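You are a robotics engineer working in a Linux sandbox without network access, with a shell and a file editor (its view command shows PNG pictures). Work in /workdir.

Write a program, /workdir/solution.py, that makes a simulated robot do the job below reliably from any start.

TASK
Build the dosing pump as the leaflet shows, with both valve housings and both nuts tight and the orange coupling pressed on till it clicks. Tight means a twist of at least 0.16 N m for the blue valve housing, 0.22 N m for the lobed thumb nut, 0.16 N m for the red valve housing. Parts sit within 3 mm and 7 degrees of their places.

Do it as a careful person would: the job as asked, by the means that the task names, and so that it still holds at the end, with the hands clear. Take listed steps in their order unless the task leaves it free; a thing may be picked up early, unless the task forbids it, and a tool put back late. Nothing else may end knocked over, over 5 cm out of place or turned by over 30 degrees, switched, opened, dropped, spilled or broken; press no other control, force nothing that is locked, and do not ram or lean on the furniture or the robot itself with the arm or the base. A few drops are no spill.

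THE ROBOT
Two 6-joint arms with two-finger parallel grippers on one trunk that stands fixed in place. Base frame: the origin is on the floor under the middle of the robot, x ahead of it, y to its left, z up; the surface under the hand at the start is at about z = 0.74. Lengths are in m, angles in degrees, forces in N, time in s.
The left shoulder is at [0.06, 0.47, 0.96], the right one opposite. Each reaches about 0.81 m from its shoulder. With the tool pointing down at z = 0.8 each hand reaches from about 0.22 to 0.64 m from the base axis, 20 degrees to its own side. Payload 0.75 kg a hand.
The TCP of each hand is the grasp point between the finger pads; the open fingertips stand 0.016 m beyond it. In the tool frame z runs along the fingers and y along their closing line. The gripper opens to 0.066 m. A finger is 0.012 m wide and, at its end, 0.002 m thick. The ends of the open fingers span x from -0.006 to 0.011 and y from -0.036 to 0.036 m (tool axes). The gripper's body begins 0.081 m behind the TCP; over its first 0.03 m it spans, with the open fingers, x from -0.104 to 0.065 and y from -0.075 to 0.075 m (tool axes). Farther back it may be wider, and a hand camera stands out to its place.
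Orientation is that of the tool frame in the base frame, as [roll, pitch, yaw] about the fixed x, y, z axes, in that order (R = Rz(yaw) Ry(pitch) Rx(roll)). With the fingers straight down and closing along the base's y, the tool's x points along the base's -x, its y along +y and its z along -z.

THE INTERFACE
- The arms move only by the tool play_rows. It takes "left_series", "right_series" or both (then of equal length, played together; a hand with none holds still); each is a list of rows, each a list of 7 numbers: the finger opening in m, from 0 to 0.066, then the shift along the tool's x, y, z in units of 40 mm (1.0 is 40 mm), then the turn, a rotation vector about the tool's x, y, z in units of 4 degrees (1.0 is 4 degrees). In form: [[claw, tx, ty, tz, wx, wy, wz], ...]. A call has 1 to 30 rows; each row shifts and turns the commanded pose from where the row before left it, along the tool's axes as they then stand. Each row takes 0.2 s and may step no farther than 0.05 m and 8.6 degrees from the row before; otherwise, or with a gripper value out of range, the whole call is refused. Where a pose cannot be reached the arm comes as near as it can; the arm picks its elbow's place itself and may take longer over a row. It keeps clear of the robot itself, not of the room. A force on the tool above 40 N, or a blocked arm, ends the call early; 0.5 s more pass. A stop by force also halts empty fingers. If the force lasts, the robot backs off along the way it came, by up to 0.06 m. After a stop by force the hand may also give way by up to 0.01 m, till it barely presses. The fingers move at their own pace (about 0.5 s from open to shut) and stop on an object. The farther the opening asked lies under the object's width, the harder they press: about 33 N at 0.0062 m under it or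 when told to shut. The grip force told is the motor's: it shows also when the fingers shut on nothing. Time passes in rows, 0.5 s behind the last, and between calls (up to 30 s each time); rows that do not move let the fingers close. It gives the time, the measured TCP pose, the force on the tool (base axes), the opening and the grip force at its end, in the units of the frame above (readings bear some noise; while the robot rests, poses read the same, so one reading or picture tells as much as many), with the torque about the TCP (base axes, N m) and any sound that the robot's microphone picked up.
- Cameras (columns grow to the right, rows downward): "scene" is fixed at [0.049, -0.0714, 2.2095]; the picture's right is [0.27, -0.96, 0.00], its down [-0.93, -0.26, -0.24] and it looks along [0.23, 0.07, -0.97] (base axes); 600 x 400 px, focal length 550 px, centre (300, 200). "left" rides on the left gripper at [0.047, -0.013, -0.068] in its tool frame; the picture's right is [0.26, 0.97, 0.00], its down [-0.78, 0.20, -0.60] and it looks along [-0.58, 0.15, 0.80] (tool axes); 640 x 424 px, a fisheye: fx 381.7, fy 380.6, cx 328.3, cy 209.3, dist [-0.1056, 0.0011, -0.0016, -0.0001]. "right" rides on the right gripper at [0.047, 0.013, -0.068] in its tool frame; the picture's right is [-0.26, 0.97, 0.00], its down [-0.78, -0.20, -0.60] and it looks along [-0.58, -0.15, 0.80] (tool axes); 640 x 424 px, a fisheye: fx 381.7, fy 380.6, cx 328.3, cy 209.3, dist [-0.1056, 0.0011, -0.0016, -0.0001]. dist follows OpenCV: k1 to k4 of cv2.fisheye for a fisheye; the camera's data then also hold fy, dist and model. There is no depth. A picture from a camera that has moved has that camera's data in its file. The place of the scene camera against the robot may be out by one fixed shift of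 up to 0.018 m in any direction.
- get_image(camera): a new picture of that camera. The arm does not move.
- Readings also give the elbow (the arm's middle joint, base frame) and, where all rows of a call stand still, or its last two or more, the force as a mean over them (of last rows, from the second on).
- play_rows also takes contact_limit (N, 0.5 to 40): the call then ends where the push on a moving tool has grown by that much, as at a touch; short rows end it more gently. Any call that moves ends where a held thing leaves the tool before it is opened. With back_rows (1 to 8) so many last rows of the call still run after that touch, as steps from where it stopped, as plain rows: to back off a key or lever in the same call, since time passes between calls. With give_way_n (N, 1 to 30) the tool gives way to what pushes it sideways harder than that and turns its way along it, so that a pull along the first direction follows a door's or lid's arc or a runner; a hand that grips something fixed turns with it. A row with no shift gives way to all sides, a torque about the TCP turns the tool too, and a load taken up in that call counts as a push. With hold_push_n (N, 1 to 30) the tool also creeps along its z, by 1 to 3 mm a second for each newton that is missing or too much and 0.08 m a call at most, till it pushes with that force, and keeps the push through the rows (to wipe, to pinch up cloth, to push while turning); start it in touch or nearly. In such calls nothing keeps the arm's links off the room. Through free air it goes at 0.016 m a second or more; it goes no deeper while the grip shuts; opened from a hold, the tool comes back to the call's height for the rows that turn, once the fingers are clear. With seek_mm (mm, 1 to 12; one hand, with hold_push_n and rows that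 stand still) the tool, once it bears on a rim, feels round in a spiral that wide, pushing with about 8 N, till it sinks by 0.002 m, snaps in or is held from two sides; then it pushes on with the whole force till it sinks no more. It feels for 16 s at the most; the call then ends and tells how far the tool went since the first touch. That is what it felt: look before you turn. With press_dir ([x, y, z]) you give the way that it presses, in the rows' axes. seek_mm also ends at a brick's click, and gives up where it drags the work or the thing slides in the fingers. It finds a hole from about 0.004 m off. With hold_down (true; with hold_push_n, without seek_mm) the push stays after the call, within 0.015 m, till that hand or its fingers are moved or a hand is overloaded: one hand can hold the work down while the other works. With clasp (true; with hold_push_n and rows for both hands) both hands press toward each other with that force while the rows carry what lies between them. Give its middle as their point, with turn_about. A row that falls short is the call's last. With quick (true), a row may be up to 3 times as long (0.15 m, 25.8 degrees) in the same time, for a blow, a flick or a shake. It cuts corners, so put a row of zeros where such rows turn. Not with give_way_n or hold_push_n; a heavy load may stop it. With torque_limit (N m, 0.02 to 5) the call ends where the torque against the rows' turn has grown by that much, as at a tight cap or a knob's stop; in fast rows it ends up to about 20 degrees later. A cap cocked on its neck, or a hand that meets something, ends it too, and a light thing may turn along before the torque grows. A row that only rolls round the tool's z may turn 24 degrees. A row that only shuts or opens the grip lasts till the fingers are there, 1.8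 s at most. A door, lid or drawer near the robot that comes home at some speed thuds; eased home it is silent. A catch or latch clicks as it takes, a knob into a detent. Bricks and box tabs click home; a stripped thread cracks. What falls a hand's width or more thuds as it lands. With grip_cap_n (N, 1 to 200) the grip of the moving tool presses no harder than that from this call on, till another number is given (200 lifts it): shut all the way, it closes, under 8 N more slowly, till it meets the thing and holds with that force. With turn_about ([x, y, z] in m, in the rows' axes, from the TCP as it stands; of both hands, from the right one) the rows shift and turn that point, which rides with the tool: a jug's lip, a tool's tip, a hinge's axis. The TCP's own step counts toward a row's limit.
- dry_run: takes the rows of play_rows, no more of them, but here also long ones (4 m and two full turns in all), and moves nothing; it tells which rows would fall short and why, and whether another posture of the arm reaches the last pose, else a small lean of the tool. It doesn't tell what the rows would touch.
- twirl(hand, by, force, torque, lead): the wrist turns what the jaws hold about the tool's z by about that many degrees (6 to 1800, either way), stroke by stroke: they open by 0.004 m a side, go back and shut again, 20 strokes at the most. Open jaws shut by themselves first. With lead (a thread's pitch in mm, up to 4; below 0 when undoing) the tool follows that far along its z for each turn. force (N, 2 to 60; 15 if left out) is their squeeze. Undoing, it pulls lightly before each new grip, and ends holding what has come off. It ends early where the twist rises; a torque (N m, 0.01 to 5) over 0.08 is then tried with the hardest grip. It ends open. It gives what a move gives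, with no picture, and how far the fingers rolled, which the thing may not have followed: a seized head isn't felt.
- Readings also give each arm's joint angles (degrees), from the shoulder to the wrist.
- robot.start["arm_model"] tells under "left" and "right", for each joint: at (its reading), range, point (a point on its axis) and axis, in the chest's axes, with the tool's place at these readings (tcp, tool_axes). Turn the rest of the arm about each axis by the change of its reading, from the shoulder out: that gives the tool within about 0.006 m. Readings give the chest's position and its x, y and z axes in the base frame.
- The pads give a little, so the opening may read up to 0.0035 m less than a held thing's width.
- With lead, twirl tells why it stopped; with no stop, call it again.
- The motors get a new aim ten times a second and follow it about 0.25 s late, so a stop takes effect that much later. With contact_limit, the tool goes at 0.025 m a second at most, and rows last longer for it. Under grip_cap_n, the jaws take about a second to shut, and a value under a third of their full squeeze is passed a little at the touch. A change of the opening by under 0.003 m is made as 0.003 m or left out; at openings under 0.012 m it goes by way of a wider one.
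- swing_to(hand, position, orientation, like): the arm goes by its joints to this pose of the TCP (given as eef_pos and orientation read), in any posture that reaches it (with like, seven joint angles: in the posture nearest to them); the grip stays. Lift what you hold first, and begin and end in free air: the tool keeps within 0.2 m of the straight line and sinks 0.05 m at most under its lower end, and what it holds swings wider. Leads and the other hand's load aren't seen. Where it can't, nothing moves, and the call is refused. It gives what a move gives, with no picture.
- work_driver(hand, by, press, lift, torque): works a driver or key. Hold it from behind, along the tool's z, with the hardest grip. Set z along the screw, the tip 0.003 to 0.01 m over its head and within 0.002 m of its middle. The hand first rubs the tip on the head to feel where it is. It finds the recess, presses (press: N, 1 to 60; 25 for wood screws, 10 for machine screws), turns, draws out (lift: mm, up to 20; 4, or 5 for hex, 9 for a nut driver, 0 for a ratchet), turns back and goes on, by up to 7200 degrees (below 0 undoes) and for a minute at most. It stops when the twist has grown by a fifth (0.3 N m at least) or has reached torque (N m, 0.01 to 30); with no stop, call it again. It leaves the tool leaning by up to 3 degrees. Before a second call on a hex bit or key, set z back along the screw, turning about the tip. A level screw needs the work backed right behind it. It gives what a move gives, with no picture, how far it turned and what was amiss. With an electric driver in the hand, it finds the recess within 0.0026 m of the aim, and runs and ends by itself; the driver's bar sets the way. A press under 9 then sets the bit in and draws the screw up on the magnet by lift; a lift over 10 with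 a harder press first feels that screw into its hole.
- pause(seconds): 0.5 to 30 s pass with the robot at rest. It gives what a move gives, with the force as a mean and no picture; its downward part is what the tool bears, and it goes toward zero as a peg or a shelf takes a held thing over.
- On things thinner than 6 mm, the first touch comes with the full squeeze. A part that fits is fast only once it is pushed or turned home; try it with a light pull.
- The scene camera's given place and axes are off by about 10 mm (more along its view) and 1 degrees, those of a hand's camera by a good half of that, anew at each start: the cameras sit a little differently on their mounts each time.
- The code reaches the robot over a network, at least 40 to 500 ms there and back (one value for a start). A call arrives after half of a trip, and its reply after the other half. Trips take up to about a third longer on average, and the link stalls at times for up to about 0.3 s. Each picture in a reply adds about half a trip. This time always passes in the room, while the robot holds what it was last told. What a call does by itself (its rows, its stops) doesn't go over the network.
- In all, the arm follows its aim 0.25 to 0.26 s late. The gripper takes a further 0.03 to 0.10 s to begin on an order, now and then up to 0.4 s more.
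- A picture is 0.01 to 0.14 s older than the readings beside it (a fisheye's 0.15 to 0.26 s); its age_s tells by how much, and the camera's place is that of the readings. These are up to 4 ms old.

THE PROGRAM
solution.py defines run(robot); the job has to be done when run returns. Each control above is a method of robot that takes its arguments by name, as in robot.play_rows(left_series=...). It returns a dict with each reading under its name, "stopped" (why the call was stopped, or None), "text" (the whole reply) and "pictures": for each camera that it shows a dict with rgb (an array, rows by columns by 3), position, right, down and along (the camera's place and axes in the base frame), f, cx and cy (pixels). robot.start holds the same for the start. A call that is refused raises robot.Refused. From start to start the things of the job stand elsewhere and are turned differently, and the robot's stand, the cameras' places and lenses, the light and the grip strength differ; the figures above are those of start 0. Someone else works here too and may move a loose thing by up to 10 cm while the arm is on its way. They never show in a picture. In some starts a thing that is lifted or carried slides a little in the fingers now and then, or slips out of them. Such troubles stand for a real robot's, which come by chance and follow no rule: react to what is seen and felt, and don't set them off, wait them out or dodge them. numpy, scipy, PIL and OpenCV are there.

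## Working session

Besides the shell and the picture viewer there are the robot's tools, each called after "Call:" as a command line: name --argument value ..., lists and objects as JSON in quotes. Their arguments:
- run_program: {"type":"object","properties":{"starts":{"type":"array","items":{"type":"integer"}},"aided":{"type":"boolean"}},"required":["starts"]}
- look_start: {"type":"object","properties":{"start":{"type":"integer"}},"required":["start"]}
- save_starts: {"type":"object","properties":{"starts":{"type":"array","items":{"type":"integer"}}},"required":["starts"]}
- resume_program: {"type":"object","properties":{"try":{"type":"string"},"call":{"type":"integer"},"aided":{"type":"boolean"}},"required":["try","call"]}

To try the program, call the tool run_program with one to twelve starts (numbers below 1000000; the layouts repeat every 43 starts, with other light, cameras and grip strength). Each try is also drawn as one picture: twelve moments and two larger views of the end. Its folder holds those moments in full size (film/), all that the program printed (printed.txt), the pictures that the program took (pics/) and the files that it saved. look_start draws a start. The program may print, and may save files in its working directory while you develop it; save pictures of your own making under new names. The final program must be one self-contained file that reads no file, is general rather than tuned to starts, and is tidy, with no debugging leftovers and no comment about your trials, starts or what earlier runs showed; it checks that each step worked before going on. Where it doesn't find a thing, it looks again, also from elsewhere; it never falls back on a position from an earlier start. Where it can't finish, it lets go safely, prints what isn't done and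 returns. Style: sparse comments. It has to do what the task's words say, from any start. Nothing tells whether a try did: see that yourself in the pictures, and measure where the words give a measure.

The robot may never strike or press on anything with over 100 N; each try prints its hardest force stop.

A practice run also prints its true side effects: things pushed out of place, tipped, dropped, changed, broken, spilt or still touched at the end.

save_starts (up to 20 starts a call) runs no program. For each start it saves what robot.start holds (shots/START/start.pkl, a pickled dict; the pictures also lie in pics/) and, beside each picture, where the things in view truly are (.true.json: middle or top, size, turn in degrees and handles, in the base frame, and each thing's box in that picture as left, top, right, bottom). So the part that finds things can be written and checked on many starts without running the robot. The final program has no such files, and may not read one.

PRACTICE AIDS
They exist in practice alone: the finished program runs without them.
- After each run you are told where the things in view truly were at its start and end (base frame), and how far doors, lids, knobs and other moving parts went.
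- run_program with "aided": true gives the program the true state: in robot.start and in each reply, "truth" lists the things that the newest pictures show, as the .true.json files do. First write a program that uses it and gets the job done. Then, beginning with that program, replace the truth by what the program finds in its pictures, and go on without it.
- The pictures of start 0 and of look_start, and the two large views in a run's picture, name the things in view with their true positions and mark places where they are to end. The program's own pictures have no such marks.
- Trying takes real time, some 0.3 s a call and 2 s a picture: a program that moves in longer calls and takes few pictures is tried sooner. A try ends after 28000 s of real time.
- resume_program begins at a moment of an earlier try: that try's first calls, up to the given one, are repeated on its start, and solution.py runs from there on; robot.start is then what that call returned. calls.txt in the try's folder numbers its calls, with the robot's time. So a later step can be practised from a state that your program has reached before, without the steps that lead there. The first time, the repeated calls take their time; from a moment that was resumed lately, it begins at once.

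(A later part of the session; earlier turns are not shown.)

```bash
cd /workdir; ls; wc -l src/*.py; cat dev/build.sh; cat dev/wrap.py; cat dev/m.py
```

```text
dev
pics
runs
shots
solution.py
src
src_034
src_041
src_049
start0
   116 src/a_geometry.py
   150 src/b_shapes.py
   303 src/c_vision.py
   319 src/d_arm.py
   288 src/e_find.py
   140 src/f_room.py
   215 src/g_plan.py
   812 src/h_job.py
  2343 total
#!/bin/bash
# usage: build.sh [extra files...]
cd /workdir; cat src/*.py "$@" > /tmp/built.py && python3 -m py_compile /tmp/built.py && cp /tmp/built.py solution.py && cat src/*.py > dev/sol.py
import pickle,os,json,time
np.set_printoptions(precision=2,suppress=True,linewidth=200)
LOG=open('log.txt','w')
class Proxy:
    def __init__(s,r,n=0): s.r=r; s.n=n; s.start=r.start; s.Refused=r.Refused; s.t=0; s.truth=None
    def __getattr__(s,k):
        f=getattr(s.r,k)
        def g(**kw):
            if time.time()>DEADLINE: raise SystemExit('out of time')
            s.n+=1; out=f(**kw); s.t=out.get('t',s.t); s.truth=out.get('truth',s.truth)
            if k=='get_image': TR.write(json.dumps([s.n,s.t,s.truth])+'\n'); TR.flush()
            if k!='dry_run':
                odd=[l[:230] for l in out['text'].split('\n') if l and not l.startswith(('left_','right_','t:','chest','truth','left joints','right joints','stops so far')) and k!='get_image']
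                if odd: note('    >>',k,{a:b for a,b in kw.items() if 'series' not in a},' | '.join(odd))
            return out
        return g
PX=None
DEADLINE=float(open('/workdir/dev/deadline').read())
TR=open('truth.jsonl','w')
def note(*a): print(f'{PX.n:4d}',*a,file=LOG,flush=True)
def checkpoint(job,name):
    for a in job.arms: a.robot=None; a.reply={k:v for k,v in a.reply.items() if k!='pictures'}
    st=lambda b:(b.kind,b.pose,b.turned,b.tight)
    pickle.dump(dict(n=PX.n,job={k:v for k,v in job.__dict__.items() if k not in('arms','loose','fitted','base','missed','strays','taken')},loose=[st(b) for b in job.loose],fitted=[st(b) for b in job.fitted],base=st(job.base),
        arms=[{**a.__dict__,'traced':None,'held':job.loose.index(a.held) if a.held else None} for a in job.arms]),open(f'ck_{name}.pkl','wb'))
    for a in job.arms: a.robot=PX
    note('CHECKPOINT',name,'t',PX.t,'clock',time.strftime('%H:%M:%S'),'cpu %.0f'%time.process_time())
def mkbody(s):
    b=Body(*s[:2])
    if len(s)>2: b.turned,b.tight=s[2:]
    return b
def restore(robot,path,n=None):
    global PX
    d=pickle.load(open(path,'rb')); PX=Proxy(robot,n or d['n']); job=Job.__new__(Job); job.__dict__.update(d['job']); job.missed=[]; job.strays=[]; job.taken=[]
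    job.loose=[mkbody(b) for b in d['loose']]; job.fitted=[mkbody(b) for b in d['fitted']]; job.base=mkbody(d['base']); job.arms=[]
    for s in d['arms']:
        a=Arm.__new__(Arm); a.__dict__.update(s); a.robot=PX; a.held=None if s['held'] is None else job.loose[s['held']]; job.arms.append(a)
    if 'todo' not in d['job']:
        job.todo={k:[y for y in s[0] if not any(b.kind==k and abs((inv(job.base.pose)@b.pose)[1,3]-y)<10 for b in job.fitted)] for k,s in STEPS.items()}
        for b in job.fitted:
            z=RESTS.get(b.kind,STEPS[b.kind][1]); b.pose=shifted(b.pose,(job.base.pose[2,3]+z-b.pose[2,3])*UP)
    return job
def fresh(robot):
    global PX
    PX=Proxy(robot); note('START clock',time.strftime('%H:%M:%S')); return Job(PX)
def where(job,arm,goal):
    g=gap(goal,arm.pose@arm.grasp); return f'off {g[:3].round(1)} tilt {(g[3:]/DEG).round(1)} F {arm.force} t {PX.t}'
def draw(view,bodies):
    im=view.rgb.copy()
    for b in bodies:
        if not view.within(view.project(b.middle),-200): continue
        P,_=b.shape.outline(apply(inv(b.pose),view.eye),5*view.scale(b.middle)); P=apply(b.pose,P); P=P[view.shows(P,[x for x in bodies if x is not b])]
        for u in view.project(P): cv2.circle(im,tuple(np.int32(np.round(u))),0,(255,0,255),-1)
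    return im
def snap(name,view,bodies): cv2.imwrite(f'o_{PX.n:04d}_{name}.jpg',draw(view,bodies)[::-1,::-1,::-1],[cv2.IMWRITE_JPEG_QUALITY,92])
LONG={'valve seat':'seat','valve ball':'ball','ball cage':'cage','brass spacer':'spacer','barrel seal':'seal','pump barrel':'barrel','pump piston':'piston','rod gland':'gland','pump yoke':'yoke','stroke sleeve':'sleeve','blue valve housing':'blue','red valve housing':'red','lobed thumb nut':'nut','rod coupling':'coupling','pump block':'base'}
def truth(job):
    if PX.truth:
        b=job.base.pose[:3,3]
        note('  TRUTH',*[f"{LONG.get(t['name'],t['name'])} {(np.array(t['centre'][:2])*1000-b[:2]).round()} z{t['foot_top_z'][0]*1000-740:.0f} t{t['tilt']};" for t in PX.truth if abs(t['centre'][0]*1000-b[0])<35 and abs(t['centre'][1]*1000-b[1])<135])
SEEN=[0]
def stage(job,name):
    if PX.n>SEEN[0] and PX.t: truth(job); checkpoint(job,name)
    SEEN[0]=PX.n
def run(robot):
    main(fresh(robot))
```

```bash
cd /workdir; cat src/a_geometry.py src/b_shapes.py src/d_arm.py
```

```text
"""Builds the dosing pump. Lengths are in mm and angles in radians, except in the robot's calls."""
import time
from contextlib import suppress
from copy import copy
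from functools import cached_property
from itertools import islice, product, takewhile

import cv2
import numpy as np
from scipy import ndimage
from scipy.optimize import linear_sum_assignment
from scipy.spatial.transform import Rotation

TABLE = 740.0
DEG = np.pi / 180
UP = np.array([0.0, 0.0, 1.0])


class Trouble(Exception):
    """A step that did not work out."""


# ---------------------------------------------------------------- geometry

def frame(p=(0, 0, 0), R=np.eye(3)):
    T = np.eye(4)
    T[:3, :3], T[:3, 3] = R, p
    return T


def inv(T):
    return frame(-T[:3, :3].T @ T[:3, 3], T[:3, :3].T)


def apply(T, P):
    return np.asarray(P) @ T[:3, :3].T + T[:3, 3]


def rot_z(a):
    c, s = np.cos(a), np.sin(a)
    return np.array([[c, -s, 0], [s, c, 0], [0, 0, 1]])


def rot_y(a):
    c, s = np.cos(a), np.sin(a)
    return np.array([[c, 0, s], [0, 1, 0], [-s, 0, c]])


def rot(v):
    return cv2.Rodrigues(np.array(v, float))[0]


def rotvec(R):
    return Rotation.from_matrix(R).as_rotvec()


def nudged(T, x):
    """T shifted by x[:3] and turned by x[3:] about its own origin, both in the outer axes."""
    return frame(T[:3, 3] + x[:3], rot(x[3:]) @ T[:3, :3])


def shifted(T, d):
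    return frame(T[:3, 3] + d, T[:3, :3])


def swung(T, centre, angle):
    """T turned about the upright through centre."""
    return frame(centre, rot_z(angle)) @ frame(-centre) @ T


def gap(A, B):
    """The nudge that takes A to B."""
    return np.r_[B[:3, 3] - A[:3, 3], rotvec(B[:3, :3] @ A[:3, :3].T)]


def front(items):
    return items[0]


def length(v):
    return np.linalg.norm(v, axis=-1)


def unit(v):
    return v / (length(v)[..., None] + 1e-12)


def cross(a, b):
    return a[..., [1, 2, 0]] * b[..., [2, 0, 1]] - a[..., [2, 0, 1]] * b[..., [1, 2, 0]]


def wrap(a):
    return (a + np.pi) % (2 * np.pi) - np.pi


def lean(T):
    return np.arccos(np.clip(T[2, 2], -1, 1))


def is_lying(T):
    return abs(T[2, 2]) < 0.5


def heading(v):
    return np.arctan2(v[1], v[0])


def pointing(azimuth, tilt):
    """Tool axes: fingers down, tilted toward the azimuth, closing level, the camera behind."""
    return rot_z(azimuth) @ rot_y(np.pi - tilt)


def spread(shift, turn):
    return np.r_[np.ones(3) * shift, np.ones(3) * turn * DEG]


# ---------------------------------------------------------------- shapes

def ring(r, y=0.0, lobes=0.0, n=40):
    a = np.arange(n) * 2 * np.pi / n
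    r = r + lobes * np.cos(5 * a)
    return np.c_[r * np.cos(a), y + r * np.sin(a)]


def oblong(x, y):
    return np.array([[x, y], [-x, y], [-x, -y], [x, -y]], float)


def at_height(poly, z):
    return np.c_[poly, np.full(len(poly), float(z))]


class Prism:
    def __init__(self, poly, z0, z1, bevel=0.3):
        self.poly, self.z0, self.z1, self.bevel = poly, z0, z1, bevel
        along = unit(np.roll(poly, -1, 0) - poly)
        self.normal = np.c_[along[:, 1], -along[:, 0]]
        self.offset = (self.normal * poly).sum(1)
        self.outward = unit(self.normal + np.roll(self.normal, 1, 0))
        self.corners = np.vstack([at_height(poly, z0), at_height(poly, z1)])

    def edges(self, eye):
        front = self.normal @ eye[:2] > self.offset
        out = []
        for z, bevel, whole in ((self.z0 + 0.3, 0.3, eye[2] < self.z0), (self.z1 - self.bevel, self.bevel, eye[2] > self.z1)):
            p = at_height(self.poly - bevel * self.outward, z)
            out.append(np.stack([p, np.roll(p, -1, 0)], 1)[front | whole])
        if self.z1 - self.z0 < 4.5:
            return out[1:]
        limb = self.poly[front != np.roll(front, 1)]
        return out + [np.stack([at_height(limb, self.z0 + 1), at_height(limb, self.z1 - 1)], 1)]

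    def hides(self, eye, P, margin):
        normal = np.vstack([at_height(self.normal, 0), UP, -UP])
        room = np.r_[self.offset, self.z1, -self.z0] + margin - P @ normal.T
        rate = (eye - P) @ normal.T
        t = room / np.where(abs(rate) < 1e-9, 1e-9, rate)
        return np.where(rate < 0, t, 0).max(1).clip(0) < np.where(rate >= 0, t, 1).min(1).clip(None, 1)


class Shape:
    """Upright prisms, with the rims of holes and other marks as closed lines."""

    def __init__(self, prisms, marks=(), ball=0.0):
        self.prisms, self.marks, self.ball = prisms, list(marks), ball
        self.corners = np.vstack([p.corners for p in prisms])
        self.height = self.corners[:, 2].max()
        self.radius = length(self.corners[:, :2]).max()
        self.area = cv2.contourArea(cv2.convexHull(np.float32(self.corners @ rot_y(0.5)[:2].T)))

    def edges(self, eye):
        if self.ball:
            d = eye - self.ball * UP
            rim = at_height(ring(self.ball), 0) @ (rot_z(heading(d)) @ rot_y(np.arccos(unit(d)[2]))).T
            rim += self.ball * UP
            return np.stack([rim, np.roll(rim, -1, 0)], 1)
        out = [e for p in self.prisms for e in p.edges(eye)]
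        return np.vstack(out + [np.stack([m, np.roll(m, -1, 0)], 1) for m in self.marks])

    def hides(self, eye, P, margin):
        return np.any([p.hides(eye, P, margin) for p in self.prisms], 0)

    def outline(self, eye, step):
        """Points and directions along the edges that show from the eye."""
        P, along = sample(self.edges(eye), step)
        if self.ball:
            return P, along
        seen = ~self.hides(eye, P + 1.5 * unit(eye - P), -0.3)
        return P[seen], along[seen]


def sample(edges, step):
    d = edges[:, 1] - edges[:, 0]
    size = length(d)
    end = np.cumsum(size)
    s = np.arange(step / 2, end[-1], step)
    i = np.searchsorted(end, s)
    return edges[i, 1] - d[i] * ((end[i] - s) / size[i])[:, None], unit(d[i])


def turned(*steps, bores=(0, 0)):
    """A round shape from its steps (radius, bottom, top, bevel), and the bores in its top and its foot."""
    prisms = [Prism(ring(r), *rest) for r, *rest in steps]
    return Shape(prisms, [at_height(ring(r), z) for r, z in zip(bores, (prisms[-1].z1, 0)) if r])


def label(y):
    return np.array([[-30.1, y + s * 18.3, z] for s, z in ((1, 5.3), (1, 24), (-1, 24), (-1, 5.3))])


PORT_Y, ROD_Y, DECK, PORT_TOP, BOSS_TOP, ROD_TOP = 102.4, 48.1, 27.0, 40.3, 42.0, 149.3

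SHAPES = {
    'base': Shape([Prism(oblong(30, 128.3), 3.5, DECK), Prism(ring(16.7), DECK, BOSS_TOP, 1)]
                  + [Prism(ring(15.8, s * PORT_Y), DECK, PORT_TOP, 1) for s in (1, -1)]
                  + [Prism(ring(3.8, s * ROD_Y, n=16), DECK, ROD_TOP, 1) for s in (1, -1)],
                  [at_height(ring(5.5), BOSS_TOP), label(104.8), label(-104.8)]),
    'boss': turned((16.7, 0, BOSS_TOP - DECK)),
    'seat': turned((12.2, 0, 16.2), (8.6, 15.8, 20.4), bores=(0, 4.8)),
    'bore': turned((5, 2.2, 3)),
    'ball': Shape([Prism(ring(5), 0, 16), Prism(ring(7.7), 4, 12)], ball=7.9),
    'cage': turned((12.1, 0, 23.3), bores=(4.2, 9.1)),
    'blue': turned((20.9, 0, 44.7), (17.6, 47, 50.4), bores=(0, 17.3)),
    'red': turned((20.9, 0, 44.7), (17.6, 47, 50.4), (5, 50.4, 68), bores=(0, 17.3)),
    'seal': turned((22.5, 0, 7.5, 0.4), bores=(17.2, 0)),
    'barrel': turned((21.5, 0, 74.5), bores=(17.7, 17.7)),
    'piston': turned((16.7, 0, 19), (5.8, 19, 119.5), (4.2, 119.5, 131)),
    'gland': turned((16.5, 0, 7.7), (21.8, 7.7, 15.7), (11.8, 15.7, 34.2), bores=(6.2, 6.2)),
    'yoke': Shape([Prism(oblong(21.2, 64.2), 0, 10)],
                  [at_height(ring(r, y), 10) for r, y in ((12.4, 0), (4.5, ROD_Y), (4.5, -ROD_Y))]),
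    'spacer': turned((10.1, 0, 11.3), bores=(4.6, 4.6)),
    'nut': Shape([Prism(ring(8.6), 0, 12.5), Prism(ring(15.3, lobes=1.4), 12.5, 24, 0.5)], [at_height(ring(4.5), 0)]),
    'sleeve': turned((11, 0, 22.2), bores=(6.4, 6.4)),
    'coupling': turned((11, 0, 12), (6.9, 12, 18.2), (11, 18.2, 26.3, 1), bores=(0, 4.7)),
}

# A finger in tool axes, with y counted outward from its tip, as two convex pieces.
FINGER = [np.array([[x, y, z] for z, xs, ys in piece for x in xs for y in ys], float) for piece in (
    ((16, (-1, 10), (0, 1.5)), (-42, (-26, 21), (3, 21))),
    ((-42, (-26, 21), (3, 21)), (-50, (-31, 27), (3.5, 23)), (-62, (-33, 27), (4, 25)), (-80, (-26, 20), (5, 25))))]


def on_finger(P, side, opening):
    return (P + [0, opening / 2, 0]) * [1, side, 1]


class Body:
    def __init__(self, kind, pose, shape=None):
        self.kind, self.pose, self.shape = kind, pose, shape or SHAPES[kind]
        self.turned, self.tight, self.tried = 0.0, False, []

    @property
    def middle(self):
        return apply(self.pose, self.shape.height / 2 * UP)


def joined(base, parts):
    """One shape for the base and the parts that stand on it."""
    prisms, marks = list(base.shape.prisms), list(base.shape.marks)
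    for part in parts:
        p = apply(inv(base.pose), part.pose[:3, 3])
        prisms += [Prism(q.poly + p[:2], q.z0 + p[2], q.z1 + p[2], q.bevel) for q in part.shape.prisms]
        marks += [mark + p for mark in part.shape.marks]
    return Shape(prisms, marks)


# ---------------------------------------------------------------- arms

UPPER_ARM, FOREARM, HAND = np.array([59.55, 0, 300.0]), 300.0, 200.0
JOINT_LOW = np.array([-170, -95, 20, -150, 12, -168]) * DEG
JOINT_HIGH = np.array([170, 67.5, 165, 150, 122, 168]) * DEG
FRICTION = np.array([0.12, 1.0, 0.4, 0.1, 0.2, 0.15]) * DEG
STIR = np.array([0.05, 0.1, 0.13, 0.2, 0.15, 0.2]) * DEG
# How far the camera's mount, the joints' zeros and the arm's foot may be off.
ARM_DOUBT = np.r_[spread(7, 0.5), np.array([0.6, 0.6, 0.6, 1.5, 1.5, 3]) * DEG, spread(5, 0.5)]
OPEN, SHOULDER = 66.0, np.eye(6)[1]
# How far the shoulder gives way for each mm that the arm reaches out.
SAG = 0.003 * DEG * SHOULDER
# The joints' stiffness in N mm per radian, and that of the whole arm against an upward push in N per mm.
JOINT_SPRING, STIFFNESS = np.array([140, 200, 300, 100, 160, 100]) * 1e3, 0.7


class Arm:
    def __init__(self, robot, name):
        self.robot, self.name = robot, name
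        self.side = 1 if name == 'left' else -1
        start = robot.start
        self.shoulder = (np.array(start['arm_model'][name]['point'][1]) + start['chest position']) * 1000
        self.error, self.calibrated, self.mount = np.zeros(18), False, None
        self.lag, self.trace = np.zeros(6), []
        self.asked, self.held, self.grasp, self.first_grasp, self.traced, self.seen = OPEN, None, None, None, None, 0.0
        self.note(start)

    def note(self, reply):
        self.reply = reply
        axes = Rotation.from_euler('xyz', reply[self.name + '_orientation'], degrees=True).as_matrix()
        self.read = frame(np.array(reply[self.name + '_eef_pos']) * 1000, axes)
        signs = np.array([-self.side, 1, 1, -self.side, 1, -self.side])
        self.joints = np.array(reply[self.name + '_joint angles'])[[0, 1, 3, 4, 5, 6]] * signs * DEG
        fine = self.motor_joints(self.read)
        if fine is not None and abs(fine - self.joints).max() < 0.3 * DEG:
            self.joints = fine
        self.opening = reply[self.name + '_grip_width'] * 1000
        self.force, self.moment = np.array(reply[self.name + '_wrist_force']), np.array(reply[self.name + '_moment'])
        return reply

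    @property
    def pose(self):
        return self.true_pose(self.read, self.joints)

    @property
    def azimuth(self):
        return wrap(heading(self.pose[:, 1]) - np.pi / 2)

    @property
    def tilt(self):
        along = rot_z(-self.azimuth) @ self.pose[:3, 2]
        return np.arctan2(along[0], -along[2])

    # Kinematics: motor_ is what the readings say, true_ has the calibration applied.

    def chain(self, q):
        turret = rot_z(q[0])
        forearm = turret @ rot_y(q[1] + q[2])
        rolled = forearm @ rot_z(q[3])
        tool = rolled @ rot_y(q[4]) @ rot_z(q[5])
        elbow = self.shoulder + turret @ rot_y(q[1]) @ UPPER_ARM
        wrist = elbow + FOREARM * forearm[:, 2]
        points = np.array([self.shoulder, self.shoulder, elbow, wrist, wrist, wrist])
        axes = np.array([UP, turret[:, 1], turret[:, 1], forearm[:, 2], rolled[:, 1], tool[:, 2]])
        return frame(wrist + HAND * tool[:, 2], tool), points, axes

    def motor_pose(self, q):
        return self.chain(q)[0]

    def motor_joints(self, T):
        w = T[:3, 3] - HAND * T[:3, 2] - self.shoulder
        upper, kink = length(UPPER_ARM), np.arctan2(UPPER_ARM[0], UPPER_ARM[2])
        c = (w @ w - upper ** 2 - FOREARM ** 2) / (2 * upper * FOREARM)
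        if abs(c) > 1:
            return None
        bend = np.arccos(c)
        lift = np.arctan2(length(w[:2]), w[2]) - np.arctan2(FOREARM * np.sin(bend), upper + FOREARM * c)
        M = (rot_z(heading(w)) @ rot_y(lift + bend)).T @ T[:3, :3]
        return np.array([heading(w), lift - kink, bend + kink, heading(M[:, 2]), lean(M), np.arctan2(M[2, 1], -M[2, 0])])

    def jacobian(self, q, point):
        _, points, axes = self.chain(q)
        return np.hstack([cross(axes, point - points), axes]).T

    def foot(self):
        return nudged(frame(self.shoulder), self.error[12:]) @ frame(-self.shoulder)

    def camera(self):
        return nudged(self.mount, self.error[:6])

    def true_at(self, q):
        return self.foot() @ self.motor_pose(q + self.error[6:12])

    def true_pose(self, read, q):
        return self.true_at(q) @ inv(self.motor_pose(q)) @ read

    def camera_slopes(self, view):
        """How the camera of this view moves with each of the errors."""
        error, slopes = self.error, []
        for step in np.eye(18) * 1e-4:
            self.error = error + step
            slopes.append(gap(view.pose, self.true_pose(view.read, view.joints) @ self.camera()) / 1e-4)
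        self.error = error
        return np.array(slopes).T

    def solve(self, T):
        """The joint readings at which the tool truly is at T, or None."""
        q = self.motor_joints(inv(self.foot()) @ T)
        if q is None:
            return None
        q = q - self.error[6:12]
        return q if (q > JOINT_LOW).all() and (q < JOINT_HIGH).all() else None

    # Motion. A joint moves only once its command leads it by its friction; lag is that lead.

    def reach(self, q):
        return length((self.motor_pose(q)[:3, 3] - self.shoulder)[:2])

    def band(self, q):
        return FRICTION * np.r_[1, np.clip(0.25 + self.reach(q) / 620, 0.6, 1.25), 1, 1, 1, 1]

    def series(self, poses):
        steps = [inv(A) @ B for A, B in zip(poses, poses[1:])]
        return {self.name + '_series': [
            [self.asked / 1000, *(s[:3, 3] / 40).tolist(), *(rotvec(s[:3, :3]) / DEG / 4).tolist()] for s in steps]}

    def rows(self, poses, **options):
        for i in range(0, len(poses) - 1, 30):
            self.note(self.robot.play_rows(**self.series(poses[i:i + 31]), **options))
            if self.reply['stopped'] or 'out of reach' in self.reply['text']:
                return False
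        return True

    def allows(self, path):
        """Whether the robot would follow these joint readings without meeting itself."""
        path = np.array([self.joints, *path])
        along = np.r_[0, np.cumsum(abs(np.diff(path, axis=0)).max(1) + 1e-6)]
        poses = [self.motor_pose(np.array([np.interp(s, along, q) for q in path.T])) for s in np.linspace(0, along[-1], 31)]
        try:
            return 'fall short' not in self.robot.dry_run(**self.series(poses))['text']
        except self.robot.Refused:
            return False

    def command(self, aims, speed=40.0, rest=0, **options):
        """Takes the command through these joint angles, speed mm a row at the most."""
        last = self.joints + self.lag
        poses = [self.motor_pose(last)]
        for aim in aims:
            count = 1
            while True:
                part = [self.motor_pose(q) for q in np.linspace(last, aim, count + 1)]
                steps = np.array([gap(A, B) for A, B in zip(part, part[1:])])
                excess = max(length(steps[:, :3]).max() / speed, length(steps[:, 3:]).max() / (8.4 * DEG))
                if excess <= 1:
                    break
                count = int(count * excess) + 1
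            poses += part[1:]
            last = aim
        done = self.rows(poses + poses[-1:] * rest, **options)
        self.lag = (last - self.joints) * done
        return done

    def settle_lag(self, before):
        """A joint that has moved since then is led by just its friction."""
        moved, band = self.joints - before, self.band(self.joints)
        stirred = abs(moved) > STIR * np.where(moved * self.lag < 0, 4, 1)
        self.lag = np.where(stirred, np.sign(moved) * band, np.clip(self.lag, -1.3 * band, 1.3 * band))

    def drive(self, path, free=True, **options):
        """Runs through these joint readings."""
        aims, lag, last = [], self.lag, self.joints
        for q in path:
            lag = np.where(abs(q - last) > 0.1 * DEG, np.sign(q - last) * self.band(q), lag)
            aims.append(q + lag - SAG * (self.reach(q) - self.reach(self.joints)))
            last = q
        done = self.command(aims, **options)
        if done and free:
            self.lag = lag
        return done

    def step(self, miss, point, sink):
        """One small move: down by sink with the whole arm, and by miss mostly with the wrist."""
        care = np.r_[1, 1, 0.5, np.ones(3) * 0.5 / DEG]
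        effort = np.array([0.7, 4, 3, 0.2, 0.2, 0.1]) / DEG / (1 + abs(sink))
        A = self.jacobian(self.joints, point) * care[:, None]
        fall = np.linalg.solve(A.T @ A + np.eye(6) * (0.03 / DEG) ** 2, A[2] * care[2] * -sink)
        move = fall + np.linalg.solve(A.T @ A + np.diag(effort ** 2), A.T @ (miss * care))
        if move[1] * fall[1] < 0:
            move[1] = 0
        way = np.sign(np.r_[move[0], fall[1], move[2:]])
        slack = np.maximum(0.7 * self.band(self.joints) - way * self.lag, 0)
        slack *= np.r_[0.5, 1, 0.7, 0.5, 0.5, 0.5] * np.minimum(abs(move) / (0.1 * DEG) + SHOULDER, 1)
        before = self.joints
        done = self.command([self.joints + self.lag + move + way * slack], speed=12)
        self.settle_lag(before)
        return done

    def approach(self, goal, point, within=1.2):
        """Comes down onto the goal in shrinking steps, minding most the point given in the tool's axes."""
        lowest, pushed, waited = np.inf, 0.0, 0
        for _ in range(30):
            here = self.pose
            miss = np.r_[apply(goal, point) - apply(here, point), gap(here, goal)[3:]]
            aside, above = length(miss[:2]), -miss[2]
            self.trace.append(np.r_[miss[:3], miss[3:] / DEG].round(1))
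            if above < -4:
                self.rise(6 - above)
                lowest = np.inf
                continue
            astray = aside > within * (1 + waited / 4) or length(miss[3:]) > 2 * DEG
            if above < 0.7 and not astray:
                return True
            if above < lowest - 0.5:
                lowest, pushed = above, 0.0
            if pushed > (7 if self.held else 16) or (self.held and self.force[2] > 13) or aside > 40 or waited > 5:
                break
            sink = min(0.55 * above + 0.5, 30)
            if astray:
                sink = max(min(sink, 0.7 * above - 0.5 * aside), 0.05)
                waited += sink < 1
            pushed += sink
            if not self.step(0.7 * miss * [1, 1, 0, 1, 1, 1], apply(here, point), sink):
                break
        return False

    def rise(self, height):
        top = shifted(self.pose, height * UP)
        for _ in range(10):
            miss = gap(self.pose, top)
            if miss[2] < 4 or not self.step(0.6 * miss * [1, 1, 0, 1, 1, 1], self.pose[:3, 3], -min(miss[2], 35)):
                return

    def swing(self, centre, angle, first=None, **options):
        """Turns the tool on about the upright through centre as far as it reaches, on the circle of a first pose if given."""
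        here = self.pose if first is None else swung(first, centre, heading(self.pose[:, 1]) - heading(first[:, 1]))
        angles = np.linspace(0, angle, int(abs(angle) / (8 * DEG)) + 2)[1:]
        path = list(takewhile(lambda q: q is not None, (self.solve(swung(here, centre, a)) for a in angles)))
        return bool(path) and self.drive(path, free=self.asked > 0, **options)

    def tow(self, shift):
        """Drags what the fingers hold along the bench, then takes the pull off."""
        goal = shifted(self.pose, shift)
        for _ in range(20):
            miss = gap(self.pose, goal)
            aim = self.solve(nudged(self.pose, miss * min(0.6, 8 / length(miss[:3]))))
            if length(miss[:2]) < 4 or aim is None or not self.command([aim + self.lag], speed=6):
                break
        self.command([self.joints])

    def down(self):
        """Straight down in the axes of the commanded pose."""
        return self.motor_pose(self.joints + self.lag)[:3, :3].T @ -UP

    def press(self, force, rows=3, **options):
        """Lets the robot push straight down by feel, or pull up with a force below zero."""
        before, way = self.joints, (np.sign(force) * self.down()).tolist()
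        self.rows([np.eye(4)] * (rows + 1), hold_push_n=abs(force), press_dir=way, **options)
        self.settle_lag(before)
        if 'now the measured one' in self.reply['text']:
            self.lag = np.zeros(6)

    def bear(self, force, point, speed=12):
        """Pushes hard and straight down with a point of the tool: each joint is led as far as its load asks."""
        missing = (self.force - force * UP) * [0.6, 0.6, 1]
        lead = self.jacobian(self.joints, apply(self.read, point))[:3].T @ missing / JOINT_SPRING
        return self.command([self.joints + self.lag + lead], speed=speed, rest=3)

    def relax(self):
        """Takes the push off bit by bit, so that the hand neither drops nor jumps when it lets go."""
        ease, level = 0.5 * self.band(self.joints) * SHOULDER, self.pose[2, 3]
        for _ in range(5):
            excess = np.clip((self.force[2] - 3) / STIFFNESS, 0, 7)
            aim, lag = self.motor_joints(shifted(self.motor_pose(self.joints + self.lag), excess * UP)), self.lag
            if aim is None:
                return
            self.command([aim - ease])
            self.lag, ease = lag - ease, 0
            if self.force[2] < 6 or self.pose[2, 3] > level + 0.6:
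                return

    def grip(self, opening, rows=1, **options):
        self.asked = float(np.clip(opening, 0, OPEN))
        before = self.joints
        self.rows([np.eye(4)] * (rows + 1), **options)
        self.lag = self.lag + before - self.joints

    def hold(self, body, tool):
        """Notes how the thing sits in the tool; the fingers centre what they grip from outside."""
        self.held, self.grasp = body, inv(tool) @ body.pose
        if body.kind != 'seal':
            aside, most = apply(self.grasp, GRIPS[body.kind][1] * UP)[1], 1.5 if body.kind == 'nut' else 0.5
            self.grasp[1, 3] += np.clip(aside, -most, most) - aside

    def look(self):
        time.sleep(0.35)
        picture = self.robot.get_image(camera=self.name)['pictures'][self.name]
        if self.mount is None:
            self.mount = inv(self.read) @ camera_frame(picture)
        view = View(self, picture)
        if self.held:
            self.held.pose = view.tool @ self.grasp
        return view

    def home(self):
        return np.array([self.side * 15, -18, 112, 0, 86, 0]) * DEG

    def survey_poses(self, variant=0):
        """Views over this arm's half of the bench, with the wrist turned many ways."""
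        dx, dy, turn = ((0, 0, 0), (-45, 40, 35), (25, -45, -30))[variant % 3]
        for x, y, z, azimuth, tilt, roll in (
                (240, 400, 975, 15, -14, 0), (250, 520, 975, 20, -12, 0), (430, 520, 975, -35, 0, 15), (500, 330, 975, 10, 12, -15),
                (450, 170, 975, -25, 15, 12), (390, 60, 965, -60, 5, -10), (270, 90, 975, 5, -12, 0),
                (300, 190, 975, -100, -5, 15), (330, 330, 975, -70, -15, -15), (400, 230, 965, 55, -5, 10)):
            axes = pointing(self.side * (azimuth + turn) * DEG, tilt * DEG) @ rot([self.side * roll * DEG, 0, 0])
            T = frame((x + dx, self.side * (y + dy), z), axes)
            if self.solve(T) is not None:
                yield T
```

```bash
cd /workdir; cat src/f_room.py src/g_plan.py
```

```text
# ---------------------------------------------------------------- room for the hand

CELL, CORNER, CELLS = 2.0, np.array([60.0, -780.0]), (430, 780)
PLATFORM = np.array([174.0, 0, 865.0])
MARGINS = (1, 3, 5, 8, 12, 18)


def block(xs, ys, zs, step=6.0):
    grid = np.meshgrid(*[np.linspace(a, b, int((b - a) / step) + 2) for a, b in (xs, ys, zs)])
    P = np.stack(grid, -1).reshape(-1, 3)
    return P[((P == P.min(0)) | (P == P.max(0))).any(1)]


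PAD_CORNERS = np.array([[-6, 0, 16], [11, 0, 16]])
HAND_POINTS = np.vstack([block((-37, 30), (-75, 75), (-111, -81)), block((-104, -37), (-20, 20), (-111, -86)),
                         block((30, 65), (-25, 25), (-105, -70)), block((-42, 42), (-45, 45), (-220, -111), 9)])
FINGER_POINTS = np.vstack([(piece[:4] + (piece[4:8] - piece[:4]) * t).T @ [(1 - a) * (1 - b), (1 - a) * b, a * (1 - b), a * b]
                           for piece in (FINGER[0], FINGER[1][[0, 1, 2, 3, 8, 9, 10, 11]], FINGER[1][8:])
                           for t in np.linspace(0, 1, 13)
                           for a in np.linspace(0, 1, 7) for b in np.linspace(0, 1, 3)] + [PAD_CORNERS])


def hand_points(opening):
    return np.vstack([HAND_POINTS, on_finger(FINGER_POINTS, 1, opening), on_finger(FINGER_POINTS, -1, opening)])


def cell(P):
    i = ((P[..., :2] - CORNER) / CELL + 0.5).astype(int)
    return np.clip(i[..., 0], 0, CELLS[0] - 1), np.clip(i[..., 1], 0, CELLS[1] - 1)


def disc(radius):
    return cv2.getStructuringElement(cv2.MORPH_ELLIPSE, (2 * int(round(radius / CELL)) + 1,) * 2)


def stamp(heights, body):
    for prism in body.shape.prisms:
        P = apply(body.pose, prism.corners)
        mask = np.zeros(CELLS, np.uint8)
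        cv2.fillConvexPoly(mask, cv2.convexHull(np.int32((P[:, :2] - CORNER)[:, ::-1] / CELL * 8)), 1, shift=3)
        heights[mask > 0] = np.maximum(heights[mask > 0], P[:, 2].max())


def bare_mat(views):
    P = np.dstack([*(np.mgrid[:CELLS[0], :CELLS[1]] * CELL + CORNER[:, None, None]), np.full(CELLS, TABLE)])
    seen, bare = np.zeros(CELLS), np.zeros(CELLS)
    for view in views:
        uv = view.project(P)
        clear = view.within(uv) & ~view.pick(view.hidden, uv)
        seen += clear
        bare += clear & view.pick(view.colour['mat'], uv)
    return (bare > 0) & (bare >= 0.2 * seen)


def clutter(mat, bodies):
    """Heights for what covers the mat besides the parts: low for small things, a steep wall for large ones."""
    parts = np.zeros(CELLS, np.float32)
    for body in bodies:
        stamp(parts, body)
    on_bench = np.maximum.accumulate(cv2.morphologyEx(np.uint8(mat), cv2.MORPH_OPEN, disc(8)), 0) > 0
    covered = np.uint8(on_bench & ~mat & (cv2.dilate(parts, disc(8)) == 0))
    wall = cv2.distanceTransform(cv2.morphologyEx(covered, cv2.MORPH_OPEN, disc(30)), cv2.DIST_L2, 5) * CELL
    ground = np.float32(TABLE + np.minimum(4 * wall, 260) + 6 * cv2.morphologyEx(covered, cv2.MORPH_OPEN, disc(4)))
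    ground[~on_bench] = TABLE - 1
    ground[:cell(PLATFORM)[0]] = PLATFORM[2]
    return ground


class Room:
    """A height map of all that stands on the bench, widened by each of the margins."""

    def __init__(self, ground, bodies):
        heights = ground.copy()
        for body in bodies:
            stamp(heights, body)
        self.maps = [cv2.dilate(heights, disc(margin)) for margin in MARGINS]

    def clearance(self, T, points):
        """The widest margin that the hand keeps; close to the fingertips less is asked for underneath."""
        P = apply(T, points)
        at, leeway = cell(P), 0.25 * (16 - points[:, 2])
        kept = 0
        for margin, heights in zip(MARGINS, self.maps):
            if (P[:, 2] - heights[at] < np.minimum(margin, leeway)).any():
                break
            kept = margin
        return kept

    def meets(self, bodies):
        """Whether any of these things would stand on, or close by, something in the room."""
        heights = np.zeros(CELLS, np.float32)
        for body in bodies:
            stamp(heights, body)
        return (self.maps[2][heights > 0] > TABLE).any()

    def passable(self, arm, path, points):
        for a, b in zip(path, path[1:]):
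            for q in np.linspace(a, b, int(abs(b - a).max() / (1.5 * DEG)) + 2):
                P = apply(arm.true_at(q), points)
                if (P[:, 2] < self.maps[-2][cell(P)] + 14).any():
                    return False
        return True

    def rising(self, arm, T, points):
        """Joint readings above T, step by step; at the end of its reach the hand leans as it rises."""
        out, axis = [], rot_z(heading(T[:3, 3] - arm.shoulder))[:, 1]
        for _ in range(12):
            for angle in (0, -4, 4, -8, 8, -12):
                above = frame(T[:3, 3] + 20 * UP, rot(angle * DEG * axis) @ T[:3, :3])
                q = arm.solve(above)
                if q is not None and (angle == 0 or self.clearance(above, points) > 3):
                    break
            else:
                break
            T = above
            out.append(q)
        return out

    def route(self, arm, goal, points):
        """Joint readings that lead up, across and down onto the goal."""
        end = arm.solve(goal)
        if end is None:
            raise Trouble('a place is out of reach')
        up, down = ([q] + self.rising(arm, T, points) for q, T in ((arm.joints, arm.pose), (end, goal)))
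        home, choices = arm.home(), []
        for i in range(len(up)):
            for j in range(len(down)):
                if self.passable(arm, [up[i]] * 2, points) and self.passable(arm, [down[j]] * 2, points):
                    choices.append((i, j))
        for pull in (0, 0.25, 0.5, 1):
            for i, j in sorted(choices, key=lambda c: sum(c) + 0.1 * abs(c[0] - c[1]))[::2]:
                drawn = [q + pull * (home - q) * [0, 1, 1, 0, 0, 0] for q in (up[i], down[j])] if pull else []
                path = up[1:i + 1][::-2][::-1] + drawn + down[j:0:-2] + [end]
                if self.passable(arm, [up[i], *drawn, down[j]], points):
                    if arm.allows(path):
                        return path
                    break
        raise Trouble('no free way for the hand')


# ---------------------------------------------------------------- planning

SCREWED = ('blue', 'red', 'nut')
TILTS = np.arange(7) * 7.2 * DEG
AZIMUTHS = np.arange(-180, 180, 12) * DEG
SEAL_WALL, TIP = 19.9, np.array([4.5, 0, 16])
# kind: width where it is gripped, height of the pads above its foot, squeeze in N
GRIPS = {'seat': (24.4, 13.5, 25), 'ball': (16, 9, 12), 'cage': (24.2, 15, 16), 'blue': (41.5, 33, 25),
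         'red': (41.5, 33, 25), 'seal': (5.3, 4, 15), 'barrel': (43, 58, 18), 'piston': (11.7, 102, 30),
         'gland': (23.6, 25, 25), 'yoke': (42.4, 5, 30), 'spacer': (20.2, 5.5, 40), 'nut': (33.6, 18, 40),
         'sleeve': (22, 12, 30), 'coupling': (22, 11, 33), 'boss': (33.4, 8.5, 33)}


def plain(body):
    """The thing's pose, less the turn of a nut's lobes."""
    return frame(body.pose[:3, 3]) if body.kind == 'nut' and lean(body.pose) < 0.5 else body.pose


def pad(kind, pitch=0.0):
    """The middle of the grip in the tool's axes; for what is screwed it lies on the wrist's axis."""
    if kind == 'seal':
        return np.array([7.0 * (pitch >= 0), 0, 14])
    if abs(pitch) > 45 * DEG and kind in SCREWED:
        return np.array([4.0, 0, 10])
    return np.array([0.5 if kind in SCREWED else 4.0 if pitch >= 0 else 1.5, 0, 12])


def gripping(kind, pitch, aside=0.0):
    """The tool's pose in a thing's own axes, with the fingers pitched against its axis."""
    axes, middle = pointing(np.pi / 2 * (kind == 'yoke'), pitch), pad(kind, pitch)
    below, height = (middle - PAD_CORNERS) @ axes[2], GRIPS[kind][1]
    if kind == 'piston' and abs(pitch) > 55 * DEG:
        height = 65
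    elif abs(pitch) > 90 * DEG:
        height = min(height, SHAPES[kind].height - 2 + below.min())
    height = max(height, (9.5 if kind == 'seat' else 2) + below.max())
    return frame(np.array([0, aside, height]) - axes @ middle, axes)


def grasp_pose(body, azimuth, tilt):
    return frame(body.pose[:3, 3], rot_z(azimuth)) @ gripping(body.kind, tilt)


def grips_of(kind):
    """The pitches and offsets with which a thing may be gripped."""
    pitches = np.r_[np.arange(-25, 25) * 7.2, 46.8, 54] * DEG
    return list(product(pitches, (SEAL_WALL, -SEAL_WALL) if kind == 'seal' else (0,)))


def hover(kind, pose):
    """How far above the grasp the fingertips are well clear of the thing."""
    shape, height = SHAPES[kind], max(GRIPS[kind][1], 6)
    return 26 + (shape.radius if is_lying(pose) else shape.height - height if pose[2, 2] > 0 else height)


def pose_cost(arm, T, room, points, rise):
    """How awkward it is to come down onto T from so far above."""
    if T[2, 2] > -0.35 or abs(T[2, 1]) > 0.45:
        return np.inf
    low = arm.solve(T)
    high = None if low is None else arm.solve(shifted(T, rise * UP))
    if high is None or apply(T, points)[:, 2].min() < TABLE + 1.5:
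        return np.inf
    kept = room.clearance(T, points)
    if kept < 3:
        return np.inf
    both = np.array([low, high]) / DEG
    tight = (np.maximum(45 - both[:, 2].min(), 0) / 12) ** 2 + (np.maximum(28 - both[:, 4].min(), 0) / 9) ** 2
    tight += (np.maximum(both[:, 4].max() - 108, 0) / 9) ** 2 + (np.maximum(abs(both[0, 5]) - 130, 0) / 25) ** 2
    return 22 / kept + tight + (abs(both[:, 3]).max() / 55) ** 2 + abs(both[0, 5]) / 250


class Site:
    """A pose in which a thing is taken or set down; lift is how far above it the way is clear of all."""

    def __init__(self, kind, pose, room, lift=None, shunned=()):
        self.kind, self.pose, self.room, self.shunned, self.on_base = kind, pose, room, shunned, lift is not None
        self.rise = lift + 22 if self.on_base else hover(kind, pose)
        self.points = hand_points(min(GRIPS[kind][0] + (8 if self.on_base else 20), OPEN))
        self.tables = {}

    def among(self, room):
        site = copy(self)
        site.room, site.tables = room, {}
        return site

    def best(self, arm, grip):
        """The cost and the best way round, for a tool that lies at grip in the thing's axes."""
        spins = (0, np.pi) if self.kind == 'yoke' else AZIMUTHS
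        tools = [self.pose @ frame(R=rot_z(spin)) @ grip for spin in spins]
        costs = np.array([pose_cost(arm, T, self.room, self.points, self.rise) for T in tools])
        for other, axes in self.shunned:
            costs += [3 * (other is arm and length(rotvec(T[:3, :3] @ axes.T)) < 0.6) for T in tools]
        if self.on_base and self.kind in SCREWED:
            ahead = np.array([np.roll(costs, k) for k in range(12)])
            costs = ahead[:5].max(0) + 0.25 * (np.maximum.accumulate(ahead) > 12).sum(0)
        T = tools[costs.argmin()]
        slant = ((np.pi - lean(T)) / (40 * DEG)) ** 2 + (T[2, 1] / 0.3) ** 2 + (max(T[2, 0], 0) / 0.4) ** 2
        return costs.min() + slant, spins[costs.argmin()]

    def table(self, arm):
        """The cost and the best way round for each grip."""
        if arm not in self.tables:
            self.tables[arm] = np.array([self.best(arm, gripping(self.kind, *grip)) for grip in grips_of(self.kind)])
        return self.tables[arm]

    def ease(self, arms):
        """The cost of the best grip, or of the first that is good enough."""
        least = np.inf
        for grip, arm in product(sorted(grips_of(self.kind), key=lambda grip: abs(grip[0] - 0.2)), arms):
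            least = min(least, self.best(arm, gripping(self.kind, *grip))[0])
            if least < 9:
                break
        return least


class Move:
    """The best arm and grip to bring a thing from one site to another."""

    def __init__(self, arms, start, site):
        costs = np.array([start.table(arm)[:, 0] + (1.5 if site.on_base else 1) * site.table(arm)[:, 0] for arm in arms])
        a, k = np.unravel_index(costs.argmin(), costs.shape)
        self.cost, self.arm, self.site = costs[a, k], arms[a], site
        pitch, aside = grips_of(site.kind)[k]
        self.grip = frame(R=rot_z(start.table(self.arm)[k, 1])) @ gripping(site.kind, pitch, aside)
        self.pad = pad(site.kind, pitch)


def free_spots(room, body, toward, sides):
    """Open places on the bench that suit the arms on these sides and the way on toward a point."""
    space = cv2.distanceTransform(np.uint8(room.maps[0] == TABLE), cv2.DIST_L2, 5) * CELL - body.shape.radius
    P = np.mgrid[230:640:8, -420:421:8].reshape(2, -1).T.astype(float)
    P = P[space[cell(P)] > 16]
    cost = 60 / np.minimum(space[cell(P)], 60) + length(P - toward[:2]) / 400
    for side in sides:
        cost += (np.maximum(length(P - [60, np.copysign(470, side)]) - 470, 0) / 70) ** 2
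    spots = []
    for p in P[np.argsort(cost)]:
        if all(length(p - other) > 60 for other in spots):
            spots.append(p)
            yield p


def open_sites(room, body, toward, sides):
    """Sites on the bench at which the thing could stand, and those at which it could lie."""
    spots = list(islice(free_spots(room, body, toward, sides), 5))
    yaws = np.arange(0, 180, 45 if body.kind == 'yoke' else 180) * DEG
    return ([Site(body.kind, standing(p, yaw), room) for p in spots for yaw in yaws],
            [Site(body.kind, lying(body.kind, p, yaw * DEG), room) for p in spots[:3] for yaw in range(0, 360, 45)])


def first_move(arms, body, start, goal, room, direct=True):
    """The first of the moves that bring a thing to the goal, by way of open places in the room if need be."""
    best = Move(arms, start, goal)
    if direct and best.cost < 14:
        return best
    options, onward = [best] * direct, {goal: 0}
    for sites in open_sites(room, body, goal.pose[:3, 3], (body.middle[1], goal.pose[1, 3])):
        for site in sites + sites:
            onward[site] = min(Move(arms, site, to).cost * (1 if to is goal else 0.5) + cost + 5
                               for to, cost in onward.items() if to is not site)
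        for site in sites:
            options.append(Move(arms, start, site))
            options[-1].cost = options[-1].cost / 2 + min(onward[site], np.inf if direct else 60)
        if min((move.cost for move in options), default=np.inf) < 27 or lean(body.pose) < 0.5:
            break
    return min((move for move in options if move.cost < np.inf), key=lambda move: move.cost, default=None)


def turnable(arm, body, tilt, room, azimuths):
    """The elbow's bend at each azimuth of the hand on a thing, or 0 where the hand cannot work."""
    points, bends = hand_points(GRIPS[body.kind][0] + 9), []
    for T in (grasp_pose(body, azimuth, tilt) for azimuth in azimuths):
        q = arm.solve(T)
        bends.append(q[2] if pose_cost(arm, T, room, points, 20) < 12 and q[1] < 63 * DEG and q[2] > 32 * DEG else 0)
    return np.array(bends)


def first_stroke(arm, body, room):
    """How far the hand can turn the thing on from the grip it has."""
    free = turnable(arm, body, arm.tilt, room, arm.azimuth - np.arange(5, 200, 5) * DEG) > 0
    return max(np.cumprod(free).sum(), 8) * 5 * DEG


def strokes(arms, body, room):
    """The arms, tilts, first azimuths and angles with which the thing can be turned in one grip, best first."""
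    found = []
    for arm in arms:
        around = heading(body.middle - arm.shoulder) + np.arange(120, -121, -5) * DEG
        for tilt in TILTS:
            bends = turnable(arm, body, tilt, room, around)
            runs, count = ndimage.label(bends)
            for run in (np.flatnonzero(runs == k + 1) for k in range(count)):
                steps, stretched = run[-1] + 1 - run, np.maximum(50 * DEG - bends[run], 0)
                worth = np.minimum(steps, 30 + steps / 4) / (1 + (tilt / (22 * DEG)) ** 2) / (1 + (stretched / (8 * DEG)) ** 2)
                first = around[run[worth.argmax()]]
                found.append((worth.max(), arm, tilt, first, first - around[run[-1]]))
    return [f[1:] for f in sorted(found, key=front, reverse=True) if f[4] > 15 * DEG]


def press_pose(body, azimuth, tilt):
    """The shut fingertips on the thing's top."""
    axes = pointing(azimuth, tilt)
    return frame(apply(body.pose, body.shape.height * UP) - axes @ TIP, axes)


def best_press(arms, body, room):
    points = hand_points(0)
    cost, arm, way = min(((pose_cost(arm, press_pose(body, *way), room, points, 20) + (way[1] / (8 * DEG)) ** 2, arm, way)
                          for arm in arms for way in product(AZIMUTHS, TILTS[:5])), key=lambda c: c[0])
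    if cost == np.inf:
        raise Trouble(f'no way to press on the {NAMES[body.kind]}')
    return arm, way
```

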